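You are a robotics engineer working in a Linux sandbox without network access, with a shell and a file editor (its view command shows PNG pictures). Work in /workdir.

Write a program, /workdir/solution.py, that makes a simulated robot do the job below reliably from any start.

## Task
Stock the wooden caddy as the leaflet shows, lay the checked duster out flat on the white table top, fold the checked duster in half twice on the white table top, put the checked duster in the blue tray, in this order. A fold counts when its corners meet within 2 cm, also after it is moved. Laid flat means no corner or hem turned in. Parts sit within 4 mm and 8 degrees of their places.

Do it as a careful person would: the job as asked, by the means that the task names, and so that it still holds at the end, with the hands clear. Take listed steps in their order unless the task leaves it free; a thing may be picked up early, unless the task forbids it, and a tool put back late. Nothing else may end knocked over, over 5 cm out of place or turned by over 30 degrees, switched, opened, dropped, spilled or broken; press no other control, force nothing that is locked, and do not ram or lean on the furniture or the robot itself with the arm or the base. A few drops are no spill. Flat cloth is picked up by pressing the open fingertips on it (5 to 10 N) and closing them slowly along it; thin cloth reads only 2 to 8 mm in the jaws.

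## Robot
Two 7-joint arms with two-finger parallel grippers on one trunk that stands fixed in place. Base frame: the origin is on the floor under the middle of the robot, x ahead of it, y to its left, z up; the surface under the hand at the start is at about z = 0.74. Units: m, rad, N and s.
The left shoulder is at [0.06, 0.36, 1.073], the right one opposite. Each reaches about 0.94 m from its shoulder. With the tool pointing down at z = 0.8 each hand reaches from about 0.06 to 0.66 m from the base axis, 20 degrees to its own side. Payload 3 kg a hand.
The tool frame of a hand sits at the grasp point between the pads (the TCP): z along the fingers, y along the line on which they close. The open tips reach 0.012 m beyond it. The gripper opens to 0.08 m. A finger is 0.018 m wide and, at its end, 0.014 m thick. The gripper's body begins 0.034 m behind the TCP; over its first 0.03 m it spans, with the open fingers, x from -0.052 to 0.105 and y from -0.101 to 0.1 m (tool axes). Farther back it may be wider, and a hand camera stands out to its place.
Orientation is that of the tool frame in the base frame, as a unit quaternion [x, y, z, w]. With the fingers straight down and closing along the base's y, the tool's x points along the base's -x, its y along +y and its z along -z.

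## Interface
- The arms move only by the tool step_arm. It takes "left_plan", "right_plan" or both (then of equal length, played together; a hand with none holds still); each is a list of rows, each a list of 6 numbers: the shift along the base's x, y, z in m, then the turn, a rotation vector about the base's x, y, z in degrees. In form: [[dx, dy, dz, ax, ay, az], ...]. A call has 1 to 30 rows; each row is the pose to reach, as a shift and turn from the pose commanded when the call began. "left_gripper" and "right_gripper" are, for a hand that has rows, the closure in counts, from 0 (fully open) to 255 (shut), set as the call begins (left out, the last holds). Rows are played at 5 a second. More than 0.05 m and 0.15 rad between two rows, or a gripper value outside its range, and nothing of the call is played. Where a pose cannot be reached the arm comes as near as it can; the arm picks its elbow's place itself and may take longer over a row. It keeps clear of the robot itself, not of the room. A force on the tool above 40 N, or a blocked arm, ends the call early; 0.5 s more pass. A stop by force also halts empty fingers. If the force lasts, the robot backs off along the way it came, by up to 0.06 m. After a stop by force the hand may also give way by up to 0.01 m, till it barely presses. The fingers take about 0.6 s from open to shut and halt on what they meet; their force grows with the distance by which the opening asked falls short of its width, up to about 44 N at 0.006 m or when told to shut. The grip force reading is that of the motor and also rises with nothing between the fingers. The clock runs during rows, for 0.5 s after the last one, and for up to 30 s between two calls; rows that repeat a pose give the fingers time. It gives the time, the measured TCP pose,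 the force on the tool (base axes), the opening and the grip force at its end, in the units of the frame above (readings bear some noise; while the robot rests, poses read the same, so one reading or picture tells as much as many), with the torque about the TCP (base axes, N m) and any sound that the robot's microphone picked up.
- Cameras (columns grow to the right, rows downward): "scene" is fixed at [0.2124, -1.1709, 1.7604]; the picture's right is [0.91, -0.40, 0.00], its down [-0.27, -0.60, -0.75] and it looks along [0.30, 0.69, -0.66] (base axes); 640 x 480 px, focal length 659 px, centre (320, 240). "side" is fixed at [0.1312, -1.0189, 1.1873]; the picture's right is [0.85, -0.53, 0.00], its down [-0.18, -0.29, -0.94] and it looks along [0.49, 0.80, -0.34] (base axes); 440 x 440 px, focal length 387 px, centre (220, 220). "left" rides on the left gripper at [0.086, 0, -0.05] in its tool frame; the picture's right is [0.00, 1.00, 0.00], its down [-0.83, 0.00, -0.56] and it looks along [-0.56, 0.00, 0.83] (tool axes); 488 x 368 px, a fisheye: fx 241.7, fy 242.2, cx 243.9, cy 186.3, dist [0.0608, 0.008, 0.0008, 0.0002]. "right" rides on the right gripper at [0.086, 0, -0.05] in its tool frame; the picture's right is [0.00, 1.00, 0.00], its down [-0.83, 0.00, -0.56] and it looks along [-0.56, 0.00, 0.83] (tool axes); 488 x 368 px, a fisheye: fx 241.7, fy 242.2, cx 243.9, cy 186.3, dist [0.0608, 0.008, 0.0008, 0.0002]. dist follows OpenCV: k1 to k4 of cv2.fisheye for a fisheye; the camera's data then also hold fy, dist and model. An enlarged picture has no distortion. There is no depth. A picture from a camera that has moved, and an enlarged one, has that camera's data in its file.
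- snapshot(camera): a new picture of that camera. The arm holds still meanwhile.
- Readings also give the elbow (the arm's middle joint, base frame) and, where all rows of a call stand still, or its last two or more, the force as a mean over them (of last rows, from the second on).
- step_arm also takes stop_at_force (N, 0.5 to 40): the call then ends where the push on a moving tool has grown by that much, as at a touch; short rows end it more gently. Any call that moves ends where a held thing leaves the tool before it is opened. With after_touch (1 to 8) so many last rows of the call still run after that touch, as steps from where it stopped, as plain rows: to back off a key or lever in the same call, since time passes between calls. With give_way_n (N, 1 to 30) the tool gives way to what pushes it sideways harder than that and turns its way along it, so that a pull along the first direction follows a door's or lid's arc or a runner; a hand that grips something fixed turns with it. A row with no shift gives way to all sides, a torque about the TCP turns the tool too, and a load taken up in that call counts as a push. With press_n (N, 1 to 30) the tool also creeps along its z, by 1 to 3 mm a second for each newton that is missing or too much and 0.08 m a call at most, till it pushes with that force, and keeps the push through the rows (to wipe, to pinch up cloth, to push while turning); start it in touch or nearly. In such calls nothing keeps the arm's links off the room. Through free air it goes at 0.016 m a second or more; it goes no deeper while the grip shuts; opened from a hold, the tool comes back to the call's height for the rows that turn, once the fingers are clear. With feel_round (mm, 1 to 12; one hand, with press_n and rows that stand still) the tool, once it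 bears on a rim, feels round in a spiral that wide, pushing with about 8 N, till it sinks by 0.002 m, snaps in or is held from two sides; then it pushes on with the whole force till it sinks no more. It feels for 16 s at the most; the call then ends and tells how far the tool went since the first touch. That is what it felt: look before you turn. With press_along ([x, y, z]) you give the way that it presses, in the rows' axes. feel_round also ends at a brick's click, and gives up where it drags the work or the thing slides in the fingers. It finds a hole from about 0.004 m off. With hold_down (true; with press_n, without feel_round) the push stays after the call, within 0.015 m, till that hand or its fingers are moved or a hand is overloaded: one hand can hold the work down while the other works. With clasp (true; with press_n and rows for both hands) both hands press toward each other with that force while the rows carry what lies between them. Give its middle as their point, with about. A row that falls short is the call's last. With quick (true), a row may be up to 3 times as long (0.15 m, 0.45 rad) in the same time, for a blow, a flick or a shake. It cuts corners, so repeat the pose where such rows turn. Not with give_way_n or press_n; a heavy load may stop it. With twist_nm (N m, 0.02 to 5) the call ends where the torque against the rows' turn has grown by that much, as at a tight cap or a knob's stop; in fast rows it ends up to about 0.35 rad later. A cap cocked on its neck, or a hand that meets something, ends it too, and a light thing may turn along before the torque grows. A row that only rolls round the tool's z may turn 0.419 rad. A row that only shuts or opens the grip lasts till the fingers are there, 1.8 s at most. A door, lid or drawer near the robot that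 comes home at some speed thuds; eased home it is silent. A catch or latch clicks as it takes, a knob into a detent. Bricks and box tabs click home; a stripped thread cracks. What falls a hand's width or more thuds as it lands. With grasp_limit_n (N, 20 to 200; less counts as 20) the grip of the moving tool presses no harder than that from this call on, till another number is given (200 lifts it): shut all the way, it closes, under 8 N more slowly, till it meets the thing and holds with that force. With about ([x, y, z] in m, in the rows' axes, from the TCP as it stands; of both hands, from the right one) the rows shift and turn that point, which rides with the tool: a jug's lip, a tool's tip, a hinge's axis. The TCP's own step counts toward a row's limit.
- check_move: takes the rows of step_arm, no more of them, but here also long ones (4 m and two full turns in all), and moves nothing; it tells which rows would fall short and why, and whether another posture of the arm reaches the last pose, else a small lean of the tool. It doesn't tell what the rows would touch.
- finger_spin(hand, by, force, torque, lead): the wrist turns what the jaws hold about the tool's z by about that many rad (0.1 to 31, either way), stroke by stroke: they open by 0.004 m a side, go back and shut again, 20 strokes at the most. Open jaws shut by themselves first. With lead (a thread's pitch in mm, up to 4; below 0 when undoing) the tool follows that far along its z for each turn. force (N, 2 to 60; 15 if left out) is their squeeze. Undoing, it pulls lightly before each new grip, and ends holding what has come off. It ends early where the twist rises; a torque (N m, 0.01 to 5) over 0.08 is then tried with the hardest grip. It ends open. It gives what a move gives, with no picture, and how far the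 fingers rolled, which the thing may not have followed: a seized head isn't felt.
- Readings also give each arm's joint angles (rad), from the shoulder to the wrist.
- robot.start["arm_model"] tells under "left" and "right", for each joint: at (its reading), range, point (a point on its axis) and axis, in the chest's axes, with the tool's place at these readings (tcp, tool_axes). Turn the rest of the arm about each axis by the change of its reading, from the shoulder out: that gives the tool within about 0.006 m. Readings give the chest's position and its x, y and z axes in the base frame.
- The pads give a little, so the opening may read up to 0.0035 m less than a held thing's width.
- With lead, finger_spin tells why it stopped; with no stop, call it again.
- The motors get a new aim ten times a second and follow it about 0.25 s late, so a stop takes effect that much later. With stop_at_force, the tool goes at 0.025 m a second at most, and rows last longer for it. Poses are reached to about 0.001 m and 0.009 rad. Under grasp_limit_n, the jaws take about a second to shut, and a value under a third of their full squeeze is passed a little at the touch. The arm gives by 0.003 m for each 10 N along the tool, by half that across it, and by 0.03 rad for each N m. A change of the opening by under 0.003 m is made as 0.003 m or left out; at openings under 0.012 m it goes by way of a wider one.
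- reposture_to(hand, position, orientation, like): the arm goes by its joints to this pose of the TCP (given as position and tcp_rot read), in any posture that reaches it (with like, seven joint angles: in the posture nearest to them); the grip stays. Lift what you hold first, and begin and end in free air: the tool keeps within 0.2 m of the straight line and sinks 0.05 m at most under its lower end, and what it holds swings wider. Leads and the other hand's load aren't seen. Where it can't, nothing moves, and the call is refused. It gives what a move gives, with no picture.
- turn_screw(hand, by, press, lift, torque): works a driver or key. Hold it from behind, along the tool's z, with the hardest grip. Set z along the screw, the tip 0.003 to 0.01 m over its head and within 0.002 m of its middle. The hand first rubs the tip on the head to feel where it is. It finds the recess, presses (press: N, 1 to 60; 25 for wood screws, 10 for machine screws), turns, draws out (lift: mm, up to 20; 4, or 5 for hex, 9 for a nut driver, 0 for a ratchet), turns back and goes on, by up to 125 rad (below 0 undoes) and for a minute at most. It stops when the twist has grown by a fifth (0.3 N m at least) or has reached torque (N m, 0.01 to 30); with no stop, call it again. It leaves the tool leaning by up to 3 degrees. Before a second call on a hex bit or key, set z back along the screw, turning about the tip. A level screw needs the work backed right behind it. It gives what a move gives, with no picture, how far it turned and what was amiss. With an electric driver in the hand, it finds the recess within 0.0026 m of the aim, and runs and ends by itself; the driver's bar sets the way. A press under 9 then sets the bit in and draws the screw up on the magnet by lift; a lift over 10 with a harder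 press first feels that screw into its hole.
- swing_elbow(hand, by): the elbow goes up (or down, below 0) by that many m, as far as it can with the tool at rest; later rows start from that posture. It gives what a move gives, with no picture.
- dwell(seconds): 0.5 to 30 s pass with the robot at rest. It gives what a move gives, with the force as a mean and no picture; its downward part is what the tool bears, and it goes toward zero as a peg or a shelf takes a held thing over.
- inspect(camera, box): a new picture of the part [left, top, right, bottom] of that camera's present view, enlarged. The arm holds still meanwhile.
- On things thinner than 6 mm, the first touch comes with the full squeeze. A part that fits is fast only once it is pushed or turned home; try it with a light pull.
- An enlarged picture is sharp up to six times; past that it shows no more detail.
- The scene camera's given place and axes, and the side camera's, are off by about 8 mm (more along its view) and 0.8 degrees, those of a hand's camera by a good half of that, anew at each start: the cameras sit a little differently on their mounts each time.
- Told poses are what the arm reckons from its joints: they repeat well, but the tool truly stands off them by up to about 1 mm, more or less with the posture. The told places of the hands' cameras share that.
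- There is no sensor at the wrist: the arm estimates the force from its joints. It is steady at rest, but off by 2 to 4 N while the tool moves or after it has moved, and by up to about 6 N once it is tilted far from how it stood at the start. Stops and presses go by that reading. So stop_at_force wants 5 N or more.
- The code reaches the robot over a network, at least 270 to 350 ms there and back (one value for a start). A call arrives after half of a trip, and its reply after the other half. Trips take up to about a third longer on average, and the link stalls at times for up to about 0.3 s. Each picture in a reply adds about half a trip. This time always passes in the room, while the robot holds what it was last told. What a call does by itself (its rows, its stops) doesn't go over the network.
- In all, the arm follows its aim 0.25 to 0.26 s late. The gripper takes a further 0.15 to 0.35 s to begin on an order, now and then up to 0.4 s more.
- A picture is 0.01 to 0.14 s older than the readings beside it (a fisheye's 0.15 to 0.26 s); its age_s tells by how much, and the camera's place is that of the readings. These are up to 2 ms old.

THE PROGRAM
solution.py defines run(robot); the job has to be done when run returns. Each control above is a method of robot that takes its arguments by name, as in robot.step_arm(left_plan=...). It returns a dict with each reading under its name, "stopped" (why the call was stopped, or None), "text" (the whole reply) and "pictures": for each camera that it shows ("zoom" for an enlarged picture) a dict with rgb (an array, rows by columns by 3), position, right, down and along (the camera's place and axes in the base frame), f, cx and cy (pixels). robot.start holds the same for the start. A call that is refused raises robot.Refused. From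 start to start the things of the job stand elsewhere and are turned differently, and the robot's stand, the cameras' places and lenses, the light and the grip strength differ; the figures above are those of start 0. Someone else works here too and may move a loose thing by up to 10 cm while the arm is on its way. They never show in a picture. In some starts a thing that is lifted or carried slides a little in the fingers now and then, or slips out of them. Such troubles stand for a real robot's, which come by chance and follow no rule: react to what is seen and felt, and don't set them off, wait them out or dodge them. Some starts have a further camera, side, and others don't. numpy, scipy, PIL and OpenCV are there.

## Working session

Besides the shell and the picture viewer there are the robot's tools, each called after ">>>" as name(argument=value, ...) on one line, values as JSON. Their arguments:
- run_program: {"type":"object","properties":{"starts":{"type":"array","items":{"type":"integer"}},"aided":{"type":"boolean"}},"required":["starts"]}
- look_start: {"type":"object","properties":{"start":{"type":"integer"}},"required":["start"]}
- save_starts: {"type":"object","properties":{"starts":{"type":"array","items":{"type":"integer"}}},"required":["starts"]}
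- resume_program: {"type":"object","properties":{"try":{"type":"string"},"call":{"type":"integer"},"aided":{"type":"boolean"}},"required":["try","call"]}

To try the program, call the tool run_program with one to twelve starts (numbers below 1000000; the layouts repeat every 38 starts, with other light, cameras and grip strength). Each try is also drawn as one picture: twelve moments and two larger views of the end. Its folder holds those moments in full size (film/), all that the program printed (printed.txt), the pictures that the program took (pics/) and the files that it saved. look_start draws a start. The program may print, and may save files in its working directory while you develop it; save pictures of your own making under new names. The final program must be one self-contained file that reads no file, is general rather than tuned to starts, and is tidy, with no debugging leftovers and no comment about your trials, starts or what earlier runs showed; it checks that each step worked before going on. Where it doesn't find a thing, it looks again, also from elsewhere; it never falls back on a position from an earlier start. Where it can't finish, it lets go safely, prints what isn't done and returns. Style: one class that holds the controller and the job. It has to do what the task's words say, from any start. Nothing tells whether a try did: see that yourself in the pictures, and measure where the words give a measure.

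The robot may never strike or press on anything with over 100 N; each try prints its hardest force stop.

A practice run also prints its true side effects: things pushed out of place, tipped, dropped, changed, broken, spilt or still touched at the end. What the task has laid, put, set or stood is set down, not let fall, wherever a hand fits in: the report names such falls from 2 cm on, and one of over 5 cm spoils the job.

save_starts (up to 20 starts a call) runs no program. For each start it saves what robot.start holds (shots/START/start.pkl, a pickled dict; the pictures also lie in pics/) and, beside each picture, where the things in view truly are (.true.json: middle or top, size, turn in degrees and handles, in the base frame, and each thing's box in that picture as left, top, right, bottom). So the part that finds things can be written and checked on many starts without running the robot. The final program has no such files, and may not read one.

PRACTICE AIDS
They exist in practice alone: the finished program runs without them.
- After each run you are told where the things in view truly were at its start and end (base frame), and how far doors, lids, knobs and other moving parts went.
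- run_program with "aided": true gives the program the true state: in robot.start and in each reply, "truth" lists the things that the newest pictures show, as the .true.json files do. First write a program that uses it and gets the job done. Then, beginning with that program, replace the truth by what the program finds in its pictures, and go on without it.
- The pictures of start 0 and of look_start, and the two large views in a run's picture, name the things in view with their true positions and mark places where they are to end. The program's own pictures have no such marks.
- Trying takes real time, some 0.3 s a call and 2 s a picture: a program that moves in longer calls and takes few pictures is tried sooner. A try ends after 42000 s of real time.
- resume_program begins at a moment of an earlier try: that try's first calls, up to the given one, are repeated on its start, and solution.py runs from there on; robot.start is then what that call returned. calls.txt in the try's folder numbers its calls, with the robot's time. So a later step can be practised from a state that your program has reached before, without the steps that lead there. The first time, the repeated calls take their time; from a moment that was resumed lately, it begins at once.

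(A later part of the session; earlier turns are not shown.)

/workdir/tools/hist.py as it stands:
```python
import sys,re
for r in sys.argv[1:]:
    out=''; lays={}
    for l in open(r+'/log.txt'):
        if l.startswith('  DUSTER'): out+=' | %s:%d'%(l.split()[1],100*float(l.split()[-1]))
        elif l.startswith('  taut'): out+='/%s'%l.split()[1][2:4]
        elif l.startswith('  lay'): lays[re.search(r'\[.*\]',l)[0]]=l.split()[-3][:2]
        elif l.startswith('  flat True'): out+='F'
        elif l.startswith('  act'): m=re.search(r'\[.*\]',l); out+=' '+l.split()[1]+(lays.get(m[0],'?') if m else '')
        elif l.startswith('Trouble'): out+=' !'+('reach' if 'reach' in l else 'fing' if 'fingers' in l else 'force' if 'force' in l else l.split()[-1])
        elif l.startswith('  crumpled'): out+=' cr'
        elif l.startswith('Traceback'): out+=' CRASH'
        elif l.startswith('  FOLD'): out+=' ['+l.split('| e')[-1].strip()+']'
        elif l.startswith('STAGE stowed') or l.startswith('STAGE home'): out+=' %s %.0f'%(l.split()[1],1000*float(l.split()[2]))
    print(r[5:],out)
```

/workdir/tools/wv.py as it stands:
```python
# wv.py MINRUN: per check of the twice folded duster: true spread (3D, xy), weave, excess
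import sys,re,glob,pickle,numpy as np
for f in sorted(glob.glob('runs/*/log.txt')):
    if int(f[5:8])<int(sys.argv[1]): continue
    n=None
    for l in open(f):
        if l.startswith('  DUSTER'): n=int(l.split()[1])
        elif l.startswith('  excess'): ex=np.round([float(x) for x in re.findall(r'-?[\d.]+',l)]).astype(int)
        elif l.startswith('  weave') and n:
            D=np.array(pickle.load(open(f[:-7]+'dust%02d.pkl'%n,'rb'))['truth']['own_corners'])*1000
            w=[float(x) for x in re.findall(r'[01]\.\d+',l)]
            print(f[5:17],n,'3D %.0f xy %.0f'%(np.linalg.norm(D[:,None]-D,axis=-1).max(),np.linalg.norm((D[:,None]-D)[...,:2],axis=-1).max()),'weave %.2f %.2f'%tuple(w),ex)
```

>>> run_program(starts=[252,266,267,270,274,275,277,278,279,280,281,282], aided=true)

```text
start 252: the program ran to its end; ended at 1880 s after 786 calls; force stops 0; side effects: none; picture: runs/118_start252/film.png
truly, at the start (base frame, m): wooden caddy middle [0.745, 0.238, 0.78], turned -104.0 degrees; white sleeving spool middle [0.6, 0.47, 0.762], turned -107.0 degrees; red sleeving spool middle [0.593, 0.397, 0.762], turned 97.0 degrees; yellow sleeving spool middle [0.497, 0.114, 0.762], turned -103.0 degrees; green sleeving spool middle [0.46, 0.035, 0.762], turned 131.0 degrees; blue terminal pot middle [0.507, 0.504, 0.764], turned 47.0 degrees; red terminal pot middle [0.538, 0.04, 0.764], turned -47.0 degrees; yellow terminal pot middle [0.776, 0.442, 0.764], turned -95.0 degrees; amber tape roll middle [0.479, 0.389, 0.749], turned 1.0 degrees; amber tape roll middle [0.604, 0.292, 0.749], turned -124.0 degrees; amber tape roll middle [0.705, 0.432, 0.749], turned -95.0 degrees; checked duster middle [0.607, -0.167, 0.765], its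 own corners [[0.497, -0.13, 0.753], [0.585, -0.153, 0.741], [0.707, -0.253, 0.742], [0.524, -0.167, 0.749]], 22% lying open; white table top top [0.66, -0.17, 0.74], turned -101.0 degrees; tray top [0.58, -0.446, 0.744], turned -89.0 degrees; blue tray middle [0.58, -0.446, 0.757], turned -89.0 degrees
truly, at the end (base frame, m): wooden caddy middle [0.747, 0.237, 0.78], turned -104.0 degrees; white sleeving spool middle [0.803, 0.319, 0.78], turned -127.0 degrees; red sleeving spool middle [0.788, 0.259, 0.78], turned 88.0 degrees; yellow sleeving spool middle [0.774, 0.199, 0.78], turned -143.0 degrees; green sleeving spool middle [0.759, 0.139, 0.78], turned 132.0 degrees; blue terminal pot middle [0.741, 0.334, 0.77], turned -93.0 degrees; red terminal pot middle [0.727, 0.28, 0.77], turned -116.0 degrees; yellow terminal pot middle [0.715, 0.225, 0.77], turned 145.0 degrees; amber tape roll middle [0.695, 0.158, 0.805], turned -18.0 degrees; amber tape roll middle [0.695, 0.16, 0.767], turned -125.0 degrees; amber tape roll middle [0.693, 0.16, 0.786], turned 127.0 degrees; checked duster middle [0.577, -0.447, 0.749], its own corners [[0.499, -0.546, 0.746], [0.499, -0.541, 0.745], [0.505, -0.544, 0.746], [0.49, -0.535, 0.751]], 25% lying open; white table top top [0.66, -0.17, 0.74], turned -101.0 degrees; tray top [0.581, -0.44, 0.744], turned -89.0 degrees; blue tray middle [0.581, -0.44, 0.757], turned -89.0 degrees
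solution.py:2490: RuntimeWarning: Mean of empty slice
  print("X left", np.nanmean(red, 2).round(2).tolist(), np.isfinite(red).mean(2).round(2).tolist())  # dev

start 266: the program ran to its end; ended at 1560 s after 666 calls; force stops 0; side effects: none; picture: runs/118_start266/film.png
truly, at the start (base frame, m): wooden caddy middle [0.66, 0.216, 0.78], turned -86.0 degrees; white sleeving spool middle [0.523, 0.24, 0.762], turned -17.0 degrees; red sleeving spool middle [0.424, 0.304, 0.762], turned -158.0 degrees; yellow sleeving spool middle [0.492, 0.041, 0.762], turned -63.0 degrees; green sleeving spool middle [0.713, 0.41, 0.762], turned 6.0 degrees; blue terminal pot middle [0.446, 0.237, 0.764], turned -117.0 degrees; red terminal pot middle [0.526, 0.165, 0.764], turned -179.0 degrees; yellow terminal pot middle [0.65, 0.507, 0.764], turned 78.0 degrees; amber tape roll middle [0.53, 0.38, 0.749], turned -110.0 degrees; amber tape roll middle [0.468, 0.496, 0.749], turned 65.0 degrees; amber tape roll middle [0.574, 0.499, 0.749], turned 162.0 degrees; checked duster middle [0.627, -0.164, 0.765], its own corners [[0.549, -0.064, 0.743], [0.617, -0.151, 0.741], [0.72, -0.239, 0.741], [0.623, -0.098, 0.775]], 17% lying open; white table top top [0.723, -0.097, 0.74], turned -88.0 degrees; tray top [0.619, -0.489, 0.744], turned -104.0 degrees
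truly, at the end (base frame, m): wooden caddy middle [0.659, 0.215, 0.78], turned -88.0 degrees; white sleeving spool middle [0.691, 0.308, 0.78], turned -10.0 degrees; red sleeving spool middle [0.693, 0.246, 0.78], turned -160.0 degrees; yellow sleeving spool middle [0.695, 0.186, 0.78], turned -95.0 degrees; green sleeving spool middle [0.698, 0.124, 0.78], turned -25.0 degrees; blue terminal pot middle [0.628, 0.306, 0.77], turned 162.0 degrees; red terminal pot middle [0.631, 0.251, 0.77], turned -161.0 degrees; yellow terminal pot middle [0.633, 0.195, 0.77], turned 26.0 degrees; amber tape roll middle [0.631, 0.125, 0.767], turned -129.0 degrees; amber tape roll middle [0.631, 0.126, 0.786], turned -54.0 degrees; amber tape roll middle [0.631, 0.125, 0.805], turned 52.0 degrees; checked duster middle [0.614, -0.483, 0.747], its own corners [[0.513, -0.555, 0.75], [0.515, -0.559, 0.75], [0.518, -0.561, 0.752], [0.521, -0.564, 0.745]], 27% lying open; white table top top [0.723, -0.097, 0.74], turned -88.0 degrees; tray top [0.618, -0.484, 0.744], turned -104.0 degrees; blue tray middle [0.618, -0.484, 0.757], turned -104.0 degrees
solution.py:2490: RuntimeWarning: Mean of empty slice
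  print("X left", np.nanmean(red, 2).round(2).tolist(), np.isfinite(red).mean(2).round(2).tolist())  # dev

start 267: the program ran to its end; ended at 1328 s after 586 calls; force stops 0; side effects: none; picture: runs/118_start267/film.png
truly, at the start (base frame, m): wooden caddy middle [0.748, 0.236, 0.78], turned 76.0 degrees; white sleeving spool middle [0.554, 0.506, 0.762], turned 127.0 degrees; red sleeving spool middle [0.744, 0.442, 0.762], turned -60.0 degrees; yellow sleeving spool middle [0.618, 0.288, 0.762], turned -131.0 degrees; green sleeving spool middle [0.652, 0.484, 0.762], turned 44.0 degrees; blue terminal pot middle [0.59, 0.214, 0.764], turned 10.0 degrees; red terminal pot middle [0.598, 0.036, 0.764], turned -86.0 degrees; yellow terminal pot middle [0.877, 0.49, 0.764], turned 155.0 degrees; amber tape roll middle [0.519, 0.108, 0.749], turned -40.0 degrees; amber tape roll middle [0.583, 0.406, 0.749], turned 106.0 degrees; amber tape roll middle [0.875, 0.399, 0.749], turned 94.0 degrees; checked duster middle [0.687, -0.141, 0.766], its own corners [[0.574, -0.076, 0.741], [0.688, -0.132, 0.741], [0.79, -0.191, 0.741], [0.66, -0.113, 0.805]], 17% lying open; white table top top [0.73, -0.124, 0.74], turned -100.0 degrees; tray top [0.639, -0.534, 0.744], turned -87.0 degrees
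truly, at the end (base frame, m): wooden caddy middle [0.75, 0.238, 0.78], turned 75.0 degrees; white sleeving spool middle [0.691, 0.158, 0.78], turned 163.0 degrees; red sleeving spool middle [0.708, 0.218, 0.78], turned -70.0 degrees; yellow sleeving spool middle [0.724, 0.277, 0.78], turned -111.0 degrees; green sleeving spool middle [0.739, 0.336, 0.78], turned 2.0 degrees; blue terminal pot middle [0.757, 0.143, 0.773], turned -63.0 degrees; red terminal pot middle [0.768, 0.196, 0.77], turned -36.0 degrees; yellow terminal pot middle [0.781, 0.249, 0.77], turned 98.0 degrees; amber tape roll middle [0.803, 0.316, 0.767], turned -4.0 degrees; amber tape roll middle [0.803, 0.316, 0.786], turned 87.0 degrees; amber tape roll middle [0.804, 0.316, 0.805], turned 84.0 degrees; checked duster middle [0.635, -0.54, 0.748], its own corners [[0.556, -0.632, 0.749], [0.555, -0.632, 0.746], [0.557, -0.631, 0.745], [0.566, -0.631, 0.76]], 26% lying open; white table top top [0.73, -0.124, 0.74], turned -100.0 degrees; tray top [0.64, -0.533, 0.744], turned -87.0 degrees; blue tray middle [0.64, -0.533, 0.757], turned -87.0 degrees
solution.py:2490: RuntimeWarning: Mean of empty slice
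  print("X left", np.nanmean(red, 2).round(2).tolist(), np.isfinite(red).mean(2).round(2).tolist())  # dev

start 270: the program ran to its end; ended at 1252 s after 568 calls; force stops 0; side effects: none; picture: runs/118_start270/film.png
truly, at the start (base frame, m): wooden caddy middle [0.71, 0.28, 0.78], turned -77.0 degrees; white sleeving spool middle [0.646, 0.46, 0.762], turned -78.0 degrees; red sleeving spool middle [0.581, 0.238, 0.762], turned 105.0 degrees; yellow sleeving spool middle [0.466, 0.167, 0.762], turned -119.0 degrees; green sleeving spool middle [0.636, 0.05, 0.762], turned 36.0 degrees; blue terminal pot middle [0.454, 0.331, 0.764], turned -94.0 degrees; red terminal pot middle [0.431, 0.261, 0.764], turned -105.0 degrees; yellow terminal pot middle [0.672, 0.54, 0.764], turned 45.0 degrees; amber tape roll middle [0.461, 0.46, 0.749], turned 32.0 degrees; amber tape roll middle [0.54, 0.341, 0.749], turned -106.0 degrees; amber tape roll middle [0.499, 0.553, 0.749], turned 45.0 degrees; checked duster middle [0.678, -0.125, 0.765], its own corners [[0.548, -0.074, 0.741], [0.634, -0.126, 0.741], [0.799, -0.21, 0.741], [0.631, -0.151, 0.779]], 19% lying open; white table top top [0.77, -0.078, 0.74], turned -88.0 degrees; tray top [0.744, -0.513, 0.744], turned -90.0 degrees
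truly, at the end (base frame, m): wooden caddy middle [0.711, 0.28, 0.78], turned -77.0 degrees; white sleeving spool middle [0.725, 0.379, 0.78], turned -88.0 degrees; red sleeving spool middle [0.74, 0.319, 0.78], turned 178.0 degrees; yellow sleeving spool middle [0.752, 0.257, 0.78], turned -39.0 degrees; green sleeving spool middle [0.767, 0.197, 0.78], turned 56.0 degrees; blue terminal pot middle [0.664, 0.364, 0.77], turned -94.0 degrees; red terminal pot middle [0.676, 0.309, 0.77], turned -95.0 degrees; yellow terminal pot middle [0.689, 0.255, 0.77], turned -55.0 degrees; amber tape roll middle [0.7, 0.187, 0.786], turned 2.0 degrees; amber tape roll middle [0.699, 0.187, 0.767], turned -116.0 degrees; amber tape roll middle [0.699, 0.185, 0.805], turned 5.0 degrees; checked duster middle [0.724, -0.515, 0.75], its own corners [[0.631, -0.597, 0.753], [0.647, -0.602, 0.746], [0.649, -0.601, 0.748], [0.645, -0.589, 0.745]], 26% lying open; white table top top [0.77, -0.078, 0.74], turned -88.0 degrees; tray top [0.749, -0.51, 0.744], turned -91.0 degrees
solution.py:2490: RuntimeWarning: Mean of empty slice
  print("X left", np.nanmean(red, 2).round(2).tolist(), np.isfinite(red).mean(2).round(2).tolist())  # dev

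start 274: the program ran to its end; ended at 1447 s after 629 calls; force stops 0; side effects: none; picture: runs/118_start274/film.png
truly, at the start (base frame, m): wooden caddy middle [0.832, 0.377, 0.78], turned -88.0 degrees; white sleeving spool middle [0.665, 0.324, 0.762], turned 6.0 degrees; red sleeving spool middle [0.596, 0.502, 0.762], turned 113.0 degrees; yellow sleeving spool middle [0.744, 0.133, 0.762], turned -32.0 degrees; green sleeving spool middle [0.582, 0.264, 0.762], turned -50.0 degrees; blue terminal pot middle [0.689, 0.522, 0.764], turned 171.0 degrees; red terminal pot middle [0.553, 0.357, 0.764], turned -72.0 degrees; yellow terminal pot middle [0.795, 0.557, 0.764], turned -36.0 degrees; amber tape roll middle [0.605, 0.587, 0.749], turned -20.0 degrees; amber tape roll middle [0.71, 0.441, 0.749], turned -99.0 degrees; amber tape roll middle [0.703, 0.595, 0.749], turned 71.0 degrees; checked duster middle [0.68, -0.085, 0.766], its own corners [[0.563, -0.041, 0.744], [0.648, -0.093, 0.741], [0.797, -0.149, 0.741], [0.618, -0.128, 0.755]], 18% lying open; white table top top [0.829, -0.048, 0.74], turned -93.0 degrees; tray top [0.768, -0.503, 0.744], turned -75.0 degrees
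truly, at the end (base frame, m): wooden caddy middle [0.833, 0.375, 0.78], turned -89.0 degrees; white sleeving spool middle [0.868, 0.467, 0.78], turned 34.0 degrees; red sleeving spool middle [0.868, 0.406, 0.78], turned 131.0 degrees; yellow sleeving spool middle [0.868, 0.344, 0.78], turned 56.0 degrees; green sleeving spool middle [0.87, 0.284, 0.78], turned -12.0 degrees; blue terminal pot middle [0.803, 0.468, 0.77], turned 81.0 degrees; red terminal pot middle [0.804, 0.412, 0.77], turned -162.0 degrees; yellow terminal pot middle [0.806, 0.356, 0.77], turned -87.0 degrees; amber tape roll middle [0.801, 0.285, 0.786], turned -60.0 degrees; amber tape roll middle [0.801, 0.287, 0.767], turned 21.0 degrees; amber tape roll middle [0.802, 0.288, 0.805], turned 31.0 degrees; checked duster middle [0.756, -0.503, 0.748], its own corners [[0.705, -0.612, 0.754], [0.704, -0.615, 0.745], [0.702, -0.61, 0.746], [0.705, -0.615, 0.752]], 26% lying open; white table top top [0.829, -0.048, 0.74], turned -93.0 degrees; tray top [0.768, -0.495, 0.744], turned -78.0 degrees
solution.py:2490: RuntimeWarning: Mean of empty slice
  print("X left", np.nanmean(red, 2).round(2).tolist(), np.isfinite(red).mean(2).round(2).tolist())  # dev

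start 275: the program ran to its end; ended at 1300 s after 560 calls; force stops 0; side effects: none; picture: runs/118_start275/film.png
truly, at the start (base frame, m): wooden caddy middle [0.754, 0.421, 0.78], turned -100.0 degrees; white sleeving spool middle [0.493, 0.24, 0.762], turned 59.0 degrees; red sleeving spool middle [0.796, 0.601, 0.762], turned -95.0 degrees; yellow sleeving spool middle [0.563, 0.366, 0.762], turned -11.0 degrees; green sleeving spool middle [0.821, 0.662, 0.762], turned 83.0 degrees; blue terminal pot middle [0.582, 0.149, 0.764], turned -54.0 degrees; red terminal pot middle [0.607, 0.231, 0.764], turned -29.0 degrees; yellow terminal pot middle [0.646, 0.518, 0.764], turned -71.0 degrees; amber tape roll middle [0.547, 0.494, 0.749], turned 128.0 degrees; amber tape roll middle [0.699, 0.629, 0.749], turned 83.0 degrees; amber tape roll middle [0.559, 0.646, 0.749], turned 144.0 degrees; checked duster middle [0.671, -0.024, 0.767], its own corners [[0.57, 0.008, 0.741], [0.669, -0.025, 0.741], [0.791, -0.048, 0.741], [0.625, -0.053, 0.761]], 16% lying open; white table top top [0.734, 0.011, 0.74], turned -100.0 degrees; tray top [0.637, -0.398, 0.744], turned -128.0 degrees
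truly, at the end (base frame, m): wooden caddy middle [0.754, 0.42, 0.78], turned -100.0 degrees; white sleeving spool middle [0.805, 0.506, 0.78], turned 89.0 degrees; red sleeving spool middle [0.795, 0.443, 0.78], turned -105.0 degrees; yellow sleeving spool middle [0.784, 0.384, 0.78], turned -12.0 degrees; green sleeving spool middle [0.774, 0.323, 0.78], turned -128.0 degrees; blue terminal pot middle [0.742, 0.516, 0.77], turned -24.0 degrees; red terminal pot middle [0.733, 0.461, 0.77], turned -19.0 degrees; yellow terminal pot middle [0.724, 0.405, 0.77], turned 159.0 degrees; amber tape roll middle [0.708, 0.339, 0.767], turned 123.0 degrees; amber tape roll middle [0.708, 0.337, 0.805], turned -17.0 degrees; amber tape roll middle [0.708, 0.337, 0.786], turned 24.0 degrees; checked duster middle [0.638, -0.401, 0.748], its own corners [[0.514, -0.425, 0.751], [0.521, -0.43, 0.745], [0.518, -0.419, 0.746], [0.515, -0.419, 0.747]], 27% lying open; white table top top [0.734, 0.011, 0.74], turned -100.0 degrees; tray top [0.637, -0.398, 0.744], turned -129.0 degrees; blue tray middle [0.637, -0.398, 0.757], turned -129.0 degrees
solution.py:2490: RuntimeWarning: Mean of empty slice
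  print("X left", np.nanmean(red, 2).round(2).tolist(), np.isfinite(red).mean(2).round(2).tolist())  # dev

start 277: the program ran to its end; ended at 292 s after 158 calls; force stops 0; side effects: sk pot yellow on the floor; picture: runs/118_start277/film.png
truly, at the start (base frame, m): wooden caddy middle [0.779, 0.224, 0.78], turned -102.0 degrees; white sleeving spool middle [0.577, 0.057, 0.762], turned -6.0 degrees; red sleeving spool middle [0.61, 0.481, 0.762], turned -44.0 degrees; yellow sleeving spool middle [0.674, 0.006, 0.762], turned -72.0 degrees; green sleeving spool middle [0.654, 0.227, 0.762], turned 42.0 degrees; blue terminal pot middle [0.67, 0.367, 0.764], turned -173.0 degrees; red terminal pot middle [0.55, -0.035, 0.764], turned -30.0 degrees; yellow terminal pot middle [0.952, 0.383, 0.764], turned -26.0 degrees; amber tape roll middle [0.566, 0.387, 0.749], turned -111.0 degrees; amber tape roll middle [0.719, 0.479, 0.749], turned 133.0 degrees; amber tape roll middle [0.838, 0.441, 0.749], turned -42.0 degrees; checked duster middle [0.679, -0.175, 0.759], its own corners [[0.597, -0.076, 0.741], [0.677, -0.158, 0.741], [0.773, -0.209, 0.741], [0.633, -0.199, 0.756]], 21% lying open; white table top top [0.756, -0.18, 0.74], turned -101.0 degrees; tray top [0.546, -0.57, 0.744], turned -112.0 degrees
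truly, at the end (base frame, m): wooden caddy middle [0.781, 0.223, 0.78], turned -103.0 degrees; white sleeving spool middle [0.838, 0.304, 0.78], turned 25.0 degrees; red sleeving spool middle [0.824, 0.244, 0.78], turned 177.0 degrees; yellow sleeving spool middle [0.809, 0.183, 0.78], turned -102.0 degrees; green sleeving spool middle [0.795, 0.124, 0.78], turned 21.0 degrees; blue terminal pot middle [0.67, 0.367, 0.764], turned -173.0 degrees; red terminal pot middle [0.55, -0.035, 0.764], turned -30.0 degrees; yellow terminal pot middle [0.462, 0.405, 0.024], turned -56.0 degrees; amber tape roll middle [0.566, 0.387, 0.749], turned -111.0 degrees; amber tape roll middle [0.719, 0.479, 0.749], turned 133.0 degrees; amber tape roll middle [0.838, 0.441, 0.749], turned -42.0 degrees; checked duster middle [0.679, -0.175, 0.759], its own corners [[0.597, -0.076, 0.741], [0.677, -0.158, 0.741], [0.773, -0.209, 0.741], [0.633, -0.199, 0.756]], 21% lying open; white table top top [0.756, -0.18, 0.74], turned -101.0 degrees; tray top [0.546, -0.57, 0.744], turned -112.0 degrees; blue tray middle [0.546, -0.57, 0.757], turned -112.0 degrees

start 278: the program ran to its end; ended at 2075 s after 869 calls; force stops 0; side effects: none; picture: runs/118_start278/film.png
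truly, at the start (base frame, m): wooden caddy middle [0.767, 0.23, 0.78], turned -104.0 degrees; white sleeving spool middle [0.499, 0.384, 0.762], turned -33.0 degrees; red sleeving spool middle [0.717, 0.442, 0.762], turned 6.0 degrees; yellow sleeving spool middle [0.477, 0.208, 0.762], turned 16.0 degrees; green sleeving spool middle [0.616, 0.497, 0.762], turned -114.0 degrees; blue terminal pot middle [0.562, 0.027, 0.764], turned -33.0 degrees; red terminal pot middle [0.526, 0.455, 0.764], turned 131.0 degrees; yellow terminal pot middle [0.619, 0.402, 0.764], turned 2.0 degrees; amber tape roll middle [0.746, 0.535, 0.749], turned 144.0 degrees; amber tape roll middle [0.574, 0.16, 0.749], turned -85.0 degrees; amber tape roll middle [0.842, 0.466, 0.749], turned -166.0 degrees; checked duster middle [0.664, -0.113, 0.77], its own corners [[0.561, -0.05, 0.755], [0.65, -0.121, 0.741], [0.772, -0.17, 0.741], [0.61, -0.109, 0.789]], 18% lying open; white table top top [0.724, -0.112, 0.74], turned -98.0 degrees; tray top [0.536, -0.368, 0.744], turned -91.0 degrees; blue tray middle [0.536, -0.368, 0.757], turned -91.0 degrees
truly, at the end (base frame, m): wooden caddy middle [0.767, 0.229, 0.78], turned -105.0 degrees; white sleeving spool middle [0.826, 0.309, 0.78], turned -23.0 degrees; red sleeving spool middle [0.81, 0.249, 0.78], turned -14.0 degrees; yellow sleeving spool middle [0.794, 0.19, 0.78], turned 6.0 degrees; green sleeving spool middle [0.779, 0.129, 0.78], turned -153.0 degrees; blue terminal pot middle [0.764, 0.326, 0.77], turned -63.0 degrees; red terminal pot middle [0.75, 0.273, 0.77], turned 121.0 degrees; yellow terminal pot middle [0.736, 0.218, 0.77], turned -98.0 degrees; amber tape roll middle [0.715, 0.15, 0.805], turned 104.0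 degrees; amber tape roll middle [0.715, 0.152, 0.767], turned -85.0 degrees; amber tape roll middle [0.715, 0.151, 0.786], turned 174.0 degrees; checked duster middle [0.545, -0.374, 0.748], its own corners [[0.472, -0.466, 0.752], [0.464, -0.468, 0.746], [0.462, -0.469, 0.748], [0.464, -0.469, 0.751]], 26% lying open; white table top top [0.724, -0.112, 0.74], turned -98.0 degrees; tray top [0.537, -0.37, 0.744], turned -92.0 degrees; blue tray middle [0.537, -0.37, 0.757], turned -92.0 degrees
solution.py:2490: RuntimeWarning: Mean of empty slice
  print("X left", np.nanmean(red, 2).round(2).tolist(), np.isfinite(red).mean(2).round(2).tolist())  # dev

start 279: the program ran to its end; ended at 1319 s after 586 calls; force stops 0; side effects: none; picture: runs/118_start279/film.png
truly, at the start (base frame, m): wooden caddy middle [0.644, 0.473, 0.78], turned -74.0 degrees; white sleeving spool middle [0.292, 0.634, 0.762], turned -161.0 degrees; red sleeving spool middle [0.39, 0.636, 0.762], turned 111.0 degrees; yellow sleeving spool middle [0.422, 0.396, 0.762], turned 154.0 degrees; green sleeving spool middle [0.52, 0.305, 0.762], turned 84.0 degrees; blue terminal pot middle [0.595, 0.221, 0.764], turned 136.0 degrees; red terminal pot middle [0.451, 0.275, 0.764], turned -29.0 degrees; yellow terminal pot middle [0.608, 0.688, 0.764], turned -33.0 degrees; amber tape roll middle [0.329, 0.561, 0.749], turned -108.0 degrees; amber tape roll middle [0.473, 0.497, 0.749], turned -100.0 degrees; amber tape roll middle [0.484, 0.652, 0.749], turned -109.0 degrees; checked duster middle [0.613, 0.029, 0.768], its own corners [[0.49, 0.073, 0.747], [0.59, 0.033, 0.741], [0.707, 0.033, 0.741], [0.603, 0.005, 0.802]], 15% lying open; white table top top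 [0.726, 0.092, 0.74], turned -77.0 degrees; tray top [0.788, -0.288, 0.744], turned -76.0 degrees; blue tray middle [0.788, -0.288, 0.757], turned -76.0 degrees
truly, at the end (base frame, m): wooden caddy middle [0.646, 0.473, 0.78], turned -75.0 degrees; white sleeving spool middle [0.655, 0.571, 0.78], turned 58.0 degrees; red sleeving spool middle [0.672, 0.511, 0.78], turned 1.0 degrees; yellow sleeving spool middle [0.689, 0.452, 0.78], turned 163.0 degrees; green sleeving spool middle [0.704, 0.392, 0.78], turned 6.0 degrees; blue terminal pot middle [0.593, 0.554, 0.77], turned 75.0 degrees; red terminal pot middle [0.609, 0.501, 0.77], turned 80.0 degrees; yellow terminal pot middle [0.624, 0.447, 0.77], turned -124.0 degrees; amber tape roll middle [0.639, 0.38, 0.786], turned -138.0 degrees; amber tape roll middle [0.638, 0.38, 0.767], turned -120.0 degrees; amber tape roll middle [0.64, 0.379, 0.805], turned 142.0 degrees; checked duster middle [0.781, -0.282, 0.748], its own corners [[0.738, -0.402, 0.749], [0.74, -0.401, 0.751], [0.74, -0.39, 0.754], [0.748, -0.399, 0.747]], 26% lying open; white table top top [0.726, 0.092, 0.74], turned -77.0 degrees; tray top [0.789, -0.283, 0.744], turned -76.0 degrees
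solution.py:2490: RuntimeWarning: Mean of empty slice
  print("X left", np.nanmean(red, 2).round(2).tolist(), np.isfinite(red).mean(2).round(2).tolist())  # dev

start 280: the program ran to its end; ended at 1277 s after 562 calls; force stops 0; side effects: none; picture: runs/118_start280/film.png
truly, at the start (base frame, m): wooden caddy middle [0.781, 0.224, 0.78], turned -101.0 degrees; white sleeving spool middle [0.574, 0.294, 0.762], turned -117.0 degrees; red sleeving spool middle [0.468, 0.152, 0.762], turned 75.0 degrees; yellow sleeving spool middle [0.578, 0.055, 0.762], turned 77.0 degrees; green sleeving spool middle [0.53, 0.412, 0.762], turned -64.0 degrees; blue terminal pot middle [0.558, 0.143, 0.764], turned -159.0 degrees; red terminal pot middle [0.531, -0.019, 0.764], turned -60.0 degrees; yellow terminal pot middle [0.878, 0.414, 0.764], turned -123.0 degrees; amber tape roll middle [0.605, 0.484, 0.749], turned 124.0 degrees; amber tape roll middle [0.661, 0.338, 0.749], turned -13.0 degrees; amber tape roll middle [0.769, 0.417, 0.749], turned 35.0 degrees; checked duster middle [0.631, -0.223, 0.764], its own corners [[0.521, -0.155, 0.747], [0.616, -0.206, 0.741], [0.76, -0.275, 0.744], [0.588, -0.316, 0.741]], 20% lying open; white table top top [0.693, -0.188, 0.74], turned -103.0 degrees; tray top [0.563, -0.63, 0.744], turned -94.0 degrees
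truly, at the end (base frame, m): wooden caddy middle [0.783, 0.224, 0.78], turned -103.0 degrees; white sleeving spool middle [0.837, 0.307, 0.78], turned -119.0 degrees; red sleeving spool middle [0.824, 0.246, 0.78], turned 83.0 degrees; yellow sleeving spool middle [0.811, 0.187, 0.78], turned 165.0 degrees; green sleeving spool middle [0.798, 0.127, 0.78], turned -107.0 degrees; blue terminal pot middle [0.776, 0.32, 0.77], turned 132.0 degrees; red terminal pot middle [0.763, 0.266, 0.77], turned 48.0 degrees; yellow terminal pot middle [0.753, 0.211, 0.77], turned 154.0 degrees; amber tape roll middle [0.735, 0.145, 0.805], turned 14.0 degrees; amber tape roll middle [0.734, 0.144, 0.767], turned -23.0 degrees; amber tape roll middle [0.734, 0.145, 0.786], turned -95.0 degrees; checked duster middle [0.568, -0.628, 0.748], its own corners [[0.482, -0.723, 0.748], [0.483, -0.716, 0.745], [0.488, -0.723, 0.745], [0.486, -0.718, 0.753]], 26% lying open; white table top top [0.693, -0.188, 0.74], turned -103.0 degrees; tray top [0.562, -0.625, 0.744], turned -93.0 degrees; blue tray middle [0.562, -0.625, 0.757], turned -93.0 degrees
solution.py:2490: RuntimeWarning: Mean of empty slice
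  print("X left", np.nanmean(red, 2).round(2).tolist(), np.isfinite(red).mean(2).round(2).tolist())  # dev

start 281: the program ran to its end; ended at 2617 s after 1103 calls; force stops 0; side effects: none; picture: runs/118_start281/film.png
truly, at the start (base frame, m): wooden caddy middle [0.777, 0.279, 0.78], turned -88.0 degrees; white sleeving spool middle [0.548, 0.418, 0.762], turned -81.0 degrees; red sleeving spool middle [0.787, 0.451, 0.762], turned 175.0 degrees; yellow sleeving spool middle [0.55, 0.18, 0.762], turned -99.0 degrees; green sleeving spool middle [0.62, 0.136, 0.762], turned 66.0 degrees; blue terminal pot middle [0.607, 0.062, 0.764], turned -100.0 degrees; red terminal pot middle [0.65, 0.507, 0.764], turned 156.0 degrees; yellow terminal pot middle [0.855, 0.549, 0.764], turned 161.0 degrees; amber tape roll middle [0.544, 0.496, 0.749], turned -112.0 degrees; amber tape roll middle [0.55, 0.594, 0.749], turned 39.0 degrees; amber tape roll middle [0.662, 0.588, 0.749], turned -119.0 degrees; checked duster middle [0.746, -0.091, 0.768], its own corners [[0.636, -0.023, 0.744], [0.735, -0.092, 0.741], [0.855, -0.147, 0.741], [0.706, -0.148, 0.741]], 16% lying open; white table top top [0.798, -0.04, 0.74], turned -93.0 degrees; tray top [0.672, -0.352, 0.744], turned -92.0 degrees; blue tray middle [0.672, -0.352, 0.757], turned -92.0 degrees
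truly, at the end (base frame, m): wooden caddy middle [0.779, 0.279, 0.78], turned -87.0 degrees; white sleeving spool middle [0.809, 0.374, 0.78], turned -91.0 degrees; red sleeving spool middle [0.813, 0.313, 0.78], turned 165.0 degrees; yellow sleeving spool middle [0.815, 0.25, 0.78], turned -138.0 degrees; green sleeving spool middle [0.819, 0.188, 0.78], turned 78.0 degrees; blue terminal pot middle [0.746, 0.37, 0.77], turned -81.0 degrees; red terminal pot middle [0.749, 0.315, 0.77], turned 125.0 degrees; yellow terminal pot middle [0.752, 0.258, 0.77], turned 91.0 degrees; amber tape roll middle [0.751, 0.19, 0.767], turned -142.0 degrees; amber tape roll middle [0.752, 0.189, 0.805], turned -1.0 degrees; amber tape roll middle [0.752, 0.189, 0.786], turned -159.0 degrees; checked duster middle [0.646, -0.275, 0.756], its own corners [[0.655, -0.258, 0.741], [0.646, -0.262, 0.752], [0.685, -0.301, 0.741], [0.584, -0.281, 0.741]], 18% lying open; white table top top [0.798, -0.04, 0.74], turned -93.0 degrees; tray top [0.624, -0.566, 0.744], turned -93.0 degrees
solution.py:2490: RuntimeWarning: Mean of empty slice
  print("X left", np.nanmean(red, 2).round(2).tolist(), np.isfinite(red).mean(2).round(2).tolist())  # dev

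start 282: the program ran to its end; ended at 423 s after 238 calls; force stops 0; side effects: sk tape1 on the floor; picture: runs/118_start282/film.png
truly, at the start (base frame, m): wooden caddy middle [0.713, 0.239, 0.78], turned 77.0 degrees; white sleeving spool middle [0.611, 0.403, 0.762], turned -20.0 degrees; red sleeving spool middle [0.843, 0.4, 0.762], turned -123.0 degrees; yellow sleeving spool middle [0.432, 0.109, 0.762], turned 113.0 degrees; green sleeving spool middle [0.558, 0.105, 0.762], turned 83.0 degrees; blue terminal pot middle [0.499, 0.164, 0.764], turned 135.0 degrees; red terminal pot middle [0.534, 0.441, 0.764], turned -155.0 degrees; yellow terminal pot middle [0.759, 0.426, 0.764], turned 148.0 degrees; amber tape roll middle [0.529, 0.253, 0.749], turned -143.0 degrees; amber tape roll middle [0.591, 0.508, 0.749], turned 160.0 degrees; amber tape roll middle [0.665, 0.467, 0.749], turned 57.0 degrees; checked duster middle [0.519, -0.216, 0.765], its own corners [[0.47, -0.096, 0.747], [0.518, -0.191, 0.741], [0.597, -0.27, 0.744], [0.429, -0.238, 0.744]], 20% lying open; white table top top [0.661, -0.183, 0.74], turned -104.0 degrees; tray top [0.477, -0.5, 0.744], turned -106.0 degrees
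truly, at the end (base frame, m): wooden caddy middle [0.711, 0.239, 0.78], turned 77.0 degrees; white sleeving spool middle [0.655, 0.157, 0.78], turned -40.0 degrees; red sleeving spool middle [0.67, 0.217, 0.78], turned -123.0 degrees; yellow sleeving spool middle [0.684, 0.277, 0.78], turned 173.0 degrees; green sleeving spool middle [0.697, 0.337, 0.78], turned 133.0 degrees; blue terminal pot middle [0.718, 0.142, 0.77], turned -15.0 degrees; red terminal pot middle [0.73, 0.197, 0.77], turned -135.0 degrees; yellow terminal pot middle [0.742, 0.252, 0.77], turned 167.0 degrees; amber tape roll middle [0.761, 0.318, 0.767], turned -133.0 degrees; amber tape roll middle [0.181, 0.556, 0.009], turned -166.0 degrees; amber tape roll middle [0.761, 0.318, 0.786], turned 17.0 degrees; checked duster middle [0.519, -0.216, 0.765], its own corners [[0.47, -0.096, 0.747], [0.518, -0.191, 0.741], [0.597, -0.27, 0.744], [0.429, -0.238, 0.744]], 20% lying open; white table top top [0.661, -0.183, 0.74], turned -104.0 degrees; tray top [0.477, -0.5, 0.744], turned -106.0 degrees; blue tray middle [0.477, -0.5, 0.757], turned -106.0 degrees
```

```bash
cd /workdir; python3 tools/hist.py runs/118*; python3 tools/fs.py 118 1; python3 tools/fs.py 118 2; python3 tools/ly.py 118; python3 tools/wv.py 118
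```

```text
118_start252  | 1:22 tr | 2:38 H1.6in/17 | 3:40 H1.1in/36 !reach | 4:36 H1.2in !bare/46 | 5:54 H1.1in/32 !reach | 6:37 H1.3in !bare/38 | 7:39 H1.0in/35 !reach | 8:28 H1.4in !bare/30 | 9:44 H2.0in/33 !reach | 10:39 H1.6in/16 | 11:57 H2.0in/29 | 12:90 W3.4ou/34 | 13:82 sl | 14:100F | 15:100 | 16:100 | 17:100 !0.614] !0.614] | 18:52 | 19:52 | 20:51 | 21:51 | 22:27 | 23:27 | 24:27 | 25:26 | 26:26 !missed | 27:26 | 28:27 | 29:26 | 30:25 | 31:25 stowed 19 home 18
118_start266  | 1:17 tr | 2:36 H1.0in/35 | 3:52 H1.5in !repinch/16 | 4:41 H1.1in !repinch/35 | 5:53 H1.1in/31 | 6:52 H1.4in/16 | 7:71 W1.7ou/27 | 8:76 sl | 9:93 W3.9ou/35 | 10:86 sl | 11:100F | 12:100 | 13:100 | 14:99 | 15:98 | 16:51 | 17:51 | 18:51 | 19:27 | 20:27 | 21:27 | 22:26 | 23:27 | 24:27 | 25:26 | 26:26 stowed 14 home 13
118_start267  !one !place | 1:17 tr | 2:39 H1.0in/38 | 3:45 H1.1in/36 | 4:53 H1.2in/33 | 5:89 W3.0ou/34 | 6:80 sl | 7:100F | 8:100 | 9:100 | 10:100 | 11:51 | 12:51 | 13:51 | 14:26 | 15:26 | 16:26 | 17:27 | 18:27 | 19:26 | 20:26 stowed 17 home 18
118_start270  !one | 1:19 H1.1in/33 | 2:38 H1.0in/34 | 3:47 H2.1on/17 | 4:84 W2.2ou/31 | 5:81 sl | 6:98F | 7:98 | 8:98 | 9:99 | 10:98 | 11:51 | 12:51 | 13:51 | 14:51 | 15:27 | 16:27 | 17:27 | 18:27 | 19:27 | 20:25 | 21:25 stowed 19 home 19
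118_start274  | 1:18 tr | 2:39 H0.8in/44 | 3:49 H1.1in !fing | 4:33 tr | 5:43 H1.0in/48 | 6:54 H1.1in/34 | 7:88 W3.1ou/35 | 8:82 sl | 9:99F | 10:99 | 11:100 | 12:100 | 13:99 | 14:51 | 15:51 | 16:51 | 17:51 | 18:26 | 19:26 | 20:26 | 21:26 | 22:26 | 23:26 | 24:26 | 25:25 stowed 9 home 10
118_start275  | 1:16 tr | 2:18 H0.9in !repinch/34 | 3:49 H1.3in/24 | 4:75 W2.7ou/23 | 5:85 sl | 6:100F | 7:100 | 8:100 | 9:99 | 10:51 | 11:51 | 12:51 | 13:51 | 14:26 | 15:26 | 16:26 | 17:28 | 18:28 | 19:26 | 20:26 stowed 13 home 13
118_start277  !1.067] !1.067] !0.945] !1.166] !way !-2.081]
118_start278  !fing | 1:18 tr | 2:43 H0.9in/37 | 3:56 H1.1in/34 | 4:89 W3.0ou/34 | 5:81 sl | 6:100F | 7:100 | 8:100 | 9:100 | 10:100 | 11:51 | 12:51 | 13:51 | 14:51 | 15:26 | 16:26 !meet | 17:26 tr | 18:20 tr !repinch | 19:42 H0.9in/33 | 20:87 W3.0ou/34 | 21:78 sl | 22:99F | 23:99 | 24:99 | 25:98 | 26:98 | 27:49 | 28:50 | 29:51 | 30:51 | 31:26 | 32:26 | 33:26 | 34:27 | 35:27 | 36:27 | 37:26 | 38:26 stowed 11 home 11
118_start279  !one | 1:15 tr | 2:40 H1.3in !bare/46 | 3:51 H1.3in/36 | 4:87 W3.1ou/35 | 5:82 sl | 6:100F | 7:100 | 8:100 | 9:100 | 10:100 | 11:51 | 12:51 | 13:50 | 14:51 | 15:26 | 16:26 | 17:26 | 18:26 | 19:26 | 20:26 | 21:26 | 22:26 stowed 14 home 14
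118_start280  | 1:20 tr | 2:38 H0.9in/43 | 3:50 H2.1in/20 | 4:89 W2.8ou/24 | 5:87 sl | 6:100F | 7:100 | 8:100 | 9:99 | 10:50 | 11:51 | 12:51 | 13:51 | 14:26 | 15:26 | 16:26 | 17:26 | 18:27 | 19:27 | 20:26 | 21:26 stowed 10 home 10
118_start281  | 1:16 tr | 2:33 H1.3in/36 | 3:37 H0.8in !one | 4:39 H1.0in/24 | 5:50 H1.2in/37 | 6:51 H1.2in/33 | 7:86 W3.0ou/34 | 8:82 sl | 9:99F | 10:99 | 11:99 | 12:99 | 13:49 | 14:51 | 15:52 | 16:27 | 17:27 | 18:27 | 19:27 | 20:27 | 21:27 | 22:27 | 23:27 | 24:27 | 25:27 !belong | 26:27 tr | 27:14 tr !repinch | 28:15 tr | 29:28 H0.8in !repinch/32 | 30:56 H1.6in/26 | 31:74 H1.6in/20 | 32:79 W2.4ou/26 | 33:78 sl | 34:95 W3.9ou/34 | 35:87 sl | 36:100F | 37:100 | 38:100 | 39:99 | 40:51 | 41:51 | 42:51 | 43:27 | 44:27 | 45:27 | 46:27 | 47:27 | 48:27 | 49:27 !missed | 50:26 | 51:26 !missed | 52:26 | 53:26 !missed !taken | 54:25 tr | 55:18
118_start282  !fing !one
118_252 dr 20 ov [-3 -4] hem [4 1] 1.9 1.9 hookpull [0 0] far [-5 -4] slide [1 3] land [ 1 -6] [-6 -3] z [3 2 1 1] top 14 
118_266 dr 27 ov [ -7 -10] hem [6 9] 1.9 1.9 hookpull [-2 -4] far [ -8 -18] slide [1 4] land [ 2 -2] [-6 -4] z [10  5  3  2] top 10 
118_267 dr 55 ov [-5 -5] hem [5 3] 1.8 1.4 hookpull [0 0] far [-14  -7] slide [2 2] land [5 0] [1 1] z [7 6 1 1] top 10 
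118_270 dr 84 ov [ -7 -11] hem [10  7] 2.0 2.0 hookpull [-9 -2] far [-18  -7] slide [-1  4] land [ 7 -2] [-9 -5] z [6 3 5 1] top 14 
118_274 dr 95 ov [-8 -5] hem [6 4] 1.8 1.8 hookpull [0 0] far [-9 -6] slide [0 7] land [ 5 -6] [-7 -2] z [3 2 1 1] top 12 
118_275 dr 20 ov [-8 -4] hem [ 2 -2] 1.9 1.9 hookpull [0 0] far [-5 -4] slide [1 7] land [-1 -6] [-6 -5] z [3 5 1 1] top 12 
118_278 dr 50 ov [-6 -7] hem [5 4] 1.9 1.9 hookpull [0 0] far [-7 -4] slide [-2  8] land [ 4 -7] [-5 -4] z [2 4 1 1] top 14 
118_278 dr 47 ov [-10  -7] hem [11  7] 1.9 1.9 hookpull [-7 -6] far [-19 -16] slide [6 4] land [11 -1] [-7 -3] z [1 3 1 2] top 14 
118_279 dr 42 ov [-8 -7] hem [10  8] 2.0 2.0 hookpull [-12  -1] far [-19 -21] slide [2 6] land [12  6] [-7 -5] z [5 9 1 6] top 15 
118_280 dr 51 ov [-11 -12] hem [ 9 10] 2.0 2.0 hookpull [-7 -2] far [-20 -13] slide [-6 18] land [ 9 -6] [-4 -2] z [1 2 1 1] top 16 
118_281 dr 83 ov [-1 -7] hem [-7  1] 1.9 1.9 hookpull [1 0] far [-8 -4] slide [9 5] land [-5 -7] [-5 -1] z [9 2 2 1] top 14 
118_281 dr 86 ov [-5 -4] hem [4 7] 1.9 1.9 hookpull [0 0] far [-10  -6] slide [-3 13] land [  0 -11] [-1 -3] z [4 5 1 2] top 16 
118_252 dr 60 ov [-5 -9] hem [5 5] 2.6 2.6 hookpull [-2 -2] far [-9 -6] slide [-3 -3] land [4 0] [1 0] z [5 8 1 2] top 18 <7>
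118_266 dr 20 ov [-3 -9] hem [6 6] 2.6 2.6 hookpull [-5 -6] far [-29 -23] slide [-9 -9] land [-4 -6] [4 1] z [ 3 10  1  1] top 18 <13>
118_267 dr 20 ov [-9 -7] hem [15  7] 2.8 2.4 hookpull [-15 -11] far [-28 -26] slide [1 1] land [ 0 -9] [-3 -8] z [ 4 14  3  1] top 19 <18>
118_270 dr 20 ov [ 1 -8] hem [1 2] 2.7 2.7 hookpull [-4 -4] far [-20 -13] slide [3 3] land [-12 -13] [ 0 -6] z [5 7 2 3] top 24 <17>
118_274 dr 20 ov [ -4 -11] hem [7 7] 3.0 2.7 hookpull [-6 -7] far [-17 -16] slide [-5 -4] land [1 0] [-1 -5] z [ 8 10  1  2] top 15 <12>
118_275 dr 20 ov [-10  -4] hem [3 5] 2.5 2.5 hookpull [0 0] far [-11  -6] slide [3 3] land [ 3 10] [3 0] z [8 4 1 3] top 19 <13>
118_278 dr 20 ov [ -6 -10] hem [8 6] 2.6 2.6 hookpull [-3 -3] far [-11  -8] slide [3 4] land [  8 -17] [5 7] z [3 6 1 2] top 22 <24>
118_278 dr 20 ov [ -4 -11] hem [6 2] 2.6 2.6 hookpull [-7 -6] far [-20 -21] slide [6 5] land [ -3 -12] [ 2 -4] z [7 8 3 1] top 16 <14>
118_279 dr 20 ov [ -4 -10] hem [7 5] 2.6 2.6 hookpull [-4 -3] far [-15 -21] slide [-1  0] land [3 1] [  0 -15] z [9 9 8 5] top 20 <16>
118_280 dr 20 ov [ -6 -10] hem [4 2] 2.6 2.6 hookpull [-1 -1] far [-9 -6] slide [2 2] land [5 0] [ 5 -2] z [ 7 10  1  2] top 19 <10>
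118_281 dr 20 ov [-7 -3] hem [2 4] 2.7 2.7 hookpull [-2 -2] far [-20 -15] slide [2 1] land [-12  -7] [ 0 -5] z [6 5 2 3] top 22 <15>
118_281 dr 20 ov [-8 -9] hem [8 4] 2.7 2.7 hookpull [-2 -3] far [-12 -12] slide [8 9] land [  3 -12] [5 6] z [ 3 11  1  2] top 18 <19>

118_252 u  3   6   2 v -6  -2  -3 z  1  2  5  7 < 8> | u  7   7  17 v -2   3  -8 z  6  5  7 12 <19>
118_266 u  6   0  -3 v -5   2   0 z  1  1  3  9 <13> | u 11   8   5 v -7  -2  -1 z  5 10 10 13 <14>
118_267 u -1  -1  -9 v  0  -2  -7 z  1  3  4 13 <17> | u  2   1  -8 v  0   1   0 z  5  6  9 20 <17>
118_270 u  9  -7  -8 v -6  -4 -10 z  2  3  5  7 <18> | u 15  -3  -4 v  9  13  13 z  5 13  7  9 <19>
118_274 u  3   2   0 v -6  -3  -7 z  1  2  8 10 <11> | u  1   0  -2 v -4   1  -1 z  5  6 12 14 < 9>
118_275 u  6  13   6 v -7  -4  -1 z  1  3  4  8 <14> | u 10  12   8 v -7  -4   1 z  5  6  7 11 <13>
118_278 u  4  10 -12 v -8   1   2 z  1  2  3  6 <23>
118_278 u  1  -2 -12 v  0   2  -4 z  1  3  6  8 <14> | u  2   1  -8 v  0   0  -3 z  6  8 11 12 <11>
118_279 u  6   5   5 v  3   2 -13 z  4  7  8  7 <16> | u  9   8   5 v -1   0 -11 z  7  9 11 14 <14>
118_280 u  3   6   1 v -6   2  -5 z  1  2  7  9 < 9> | u  7   7   4 v -6   2  -4 z  5  5  8 13 <10>
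118_281 u  5  -4 -10 v-10 -10  -5 z  2  3  5  6 <16>
118_281 u  2   5  -9 v-10   0   2 z  1  2  2 10 <18>
fold2 mean [[0.0, 3.9, 2.4, -2.0], [0.0, -3.6, -0.9, -5.5], [1.4, 2.9, 5.6, 8.7]] sd [[0.0, 2.9, 5.5, 6.0], [0.0, 3.5, 2.6, 4.0], [1.0, 1.6, 1.7, 1.8]]
turn mean [[0.0, 0.0, -0.3, -0.1], [0.0, 0.0, 0.2, 0.3], [-0.8, -0.7, -0.2, 0.0]] sd [[0.0, 0.5, 1.2, 0.8], [0.0, 0.7, 0.8, 1.2], [1.9, 1.6, 0.4, 0.5]]
stow mean [[0.0, 3.0, 2.4, 4.1], [0.0, 1.6, 2.1, 3.6], [4.8, 5.3, 3.8, 4.4]] sd [[0.0, 2.2, 2.7, 5.0], [0.0, 5.1, 6.1, 8.0], [2.0, 2.6, 1.8, 1.4]]
end mean [[0.0, 7.0, 4.5, 1.9], [0.0, -2.0, 1.4, -1.7], [5.4, 7.6, 9.1, 13.1]] sd [[0.0, 4.4, 4.6, 7.6], [0.0, 4.7, 4.5, 6.3], [0.7, 2.5, 1.9, 2.8]]
118_start252 23 3D 8 xy 7 weave 0.95 0.95 [4 0 5 7]
118_start252 31 3D 19 xy 18 weave 0.90 0.90 [-1  8  7  0]
118_start266 20 3D 13 xy 10 weave 0.97 0.97 [7 5 1 2]
118_start266 26 3D 14 xy 13 weave 0.96 0.96 [1 0 7 6]
118_start267 15 3D 17 xy 12 weave 0.87 0.87 [2 1 2 7]
118_start267 20 3D 17 xy 10 weave 0.90 0.90 [-1  7 -1  0]
118_start270 16 3D 18 xy 17 weave 0.95 0.95 [3 0 8 6]
118_start270 21 3D 19 xy 19 weave 0.92 0.92 [ 7  8  8 -5]
118_start274 19 3D 11 xy 7 weave 0.97 0.97 [3 7 2 2]
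118_start274 25 3D 9 xy 5 weave 0.92 0.92 [ 1 -1 -1  9]
118_start275 15 3D 14 xy 13 weave 0.93 0.93 [3 1 7 8]
118_start275 20 3D 13 xy 13 weave 0.97 0.97 [8 7 4 0]
118_start278 16 3D 23 xy 22 weave 0.47 0.47 [ 6 -1  4  9]
118_start278 32 3D 14 xy 13 weave 0.84 0.84 [2 1 4 6]
118_start278 38 3D 11 xy 10 weave 0.94 0.94 [ 2  5  0 -1]
118_start279 16 3D 16 xy 16 weave 0.95 0.95 [ 5  6 -1  1]
118_start279 22 3D 14 xy 12 weave 0.94 0.94 [-4  1  7  2]
118_start280 15 3D 9 xy 8 weave 0.95 0.95 [4 2 5 5]
118_start280 21 3D 10 xy 9 weave 0.96 0.96 [4 6 4 2]
118_start281 17 3D 16 xy 16 weave 0.94 0.94 [ 6 -1  7 10]
118_start281 44 3D 18 xy 16 weave 0.87 0.87 [6 6 4 1]
```

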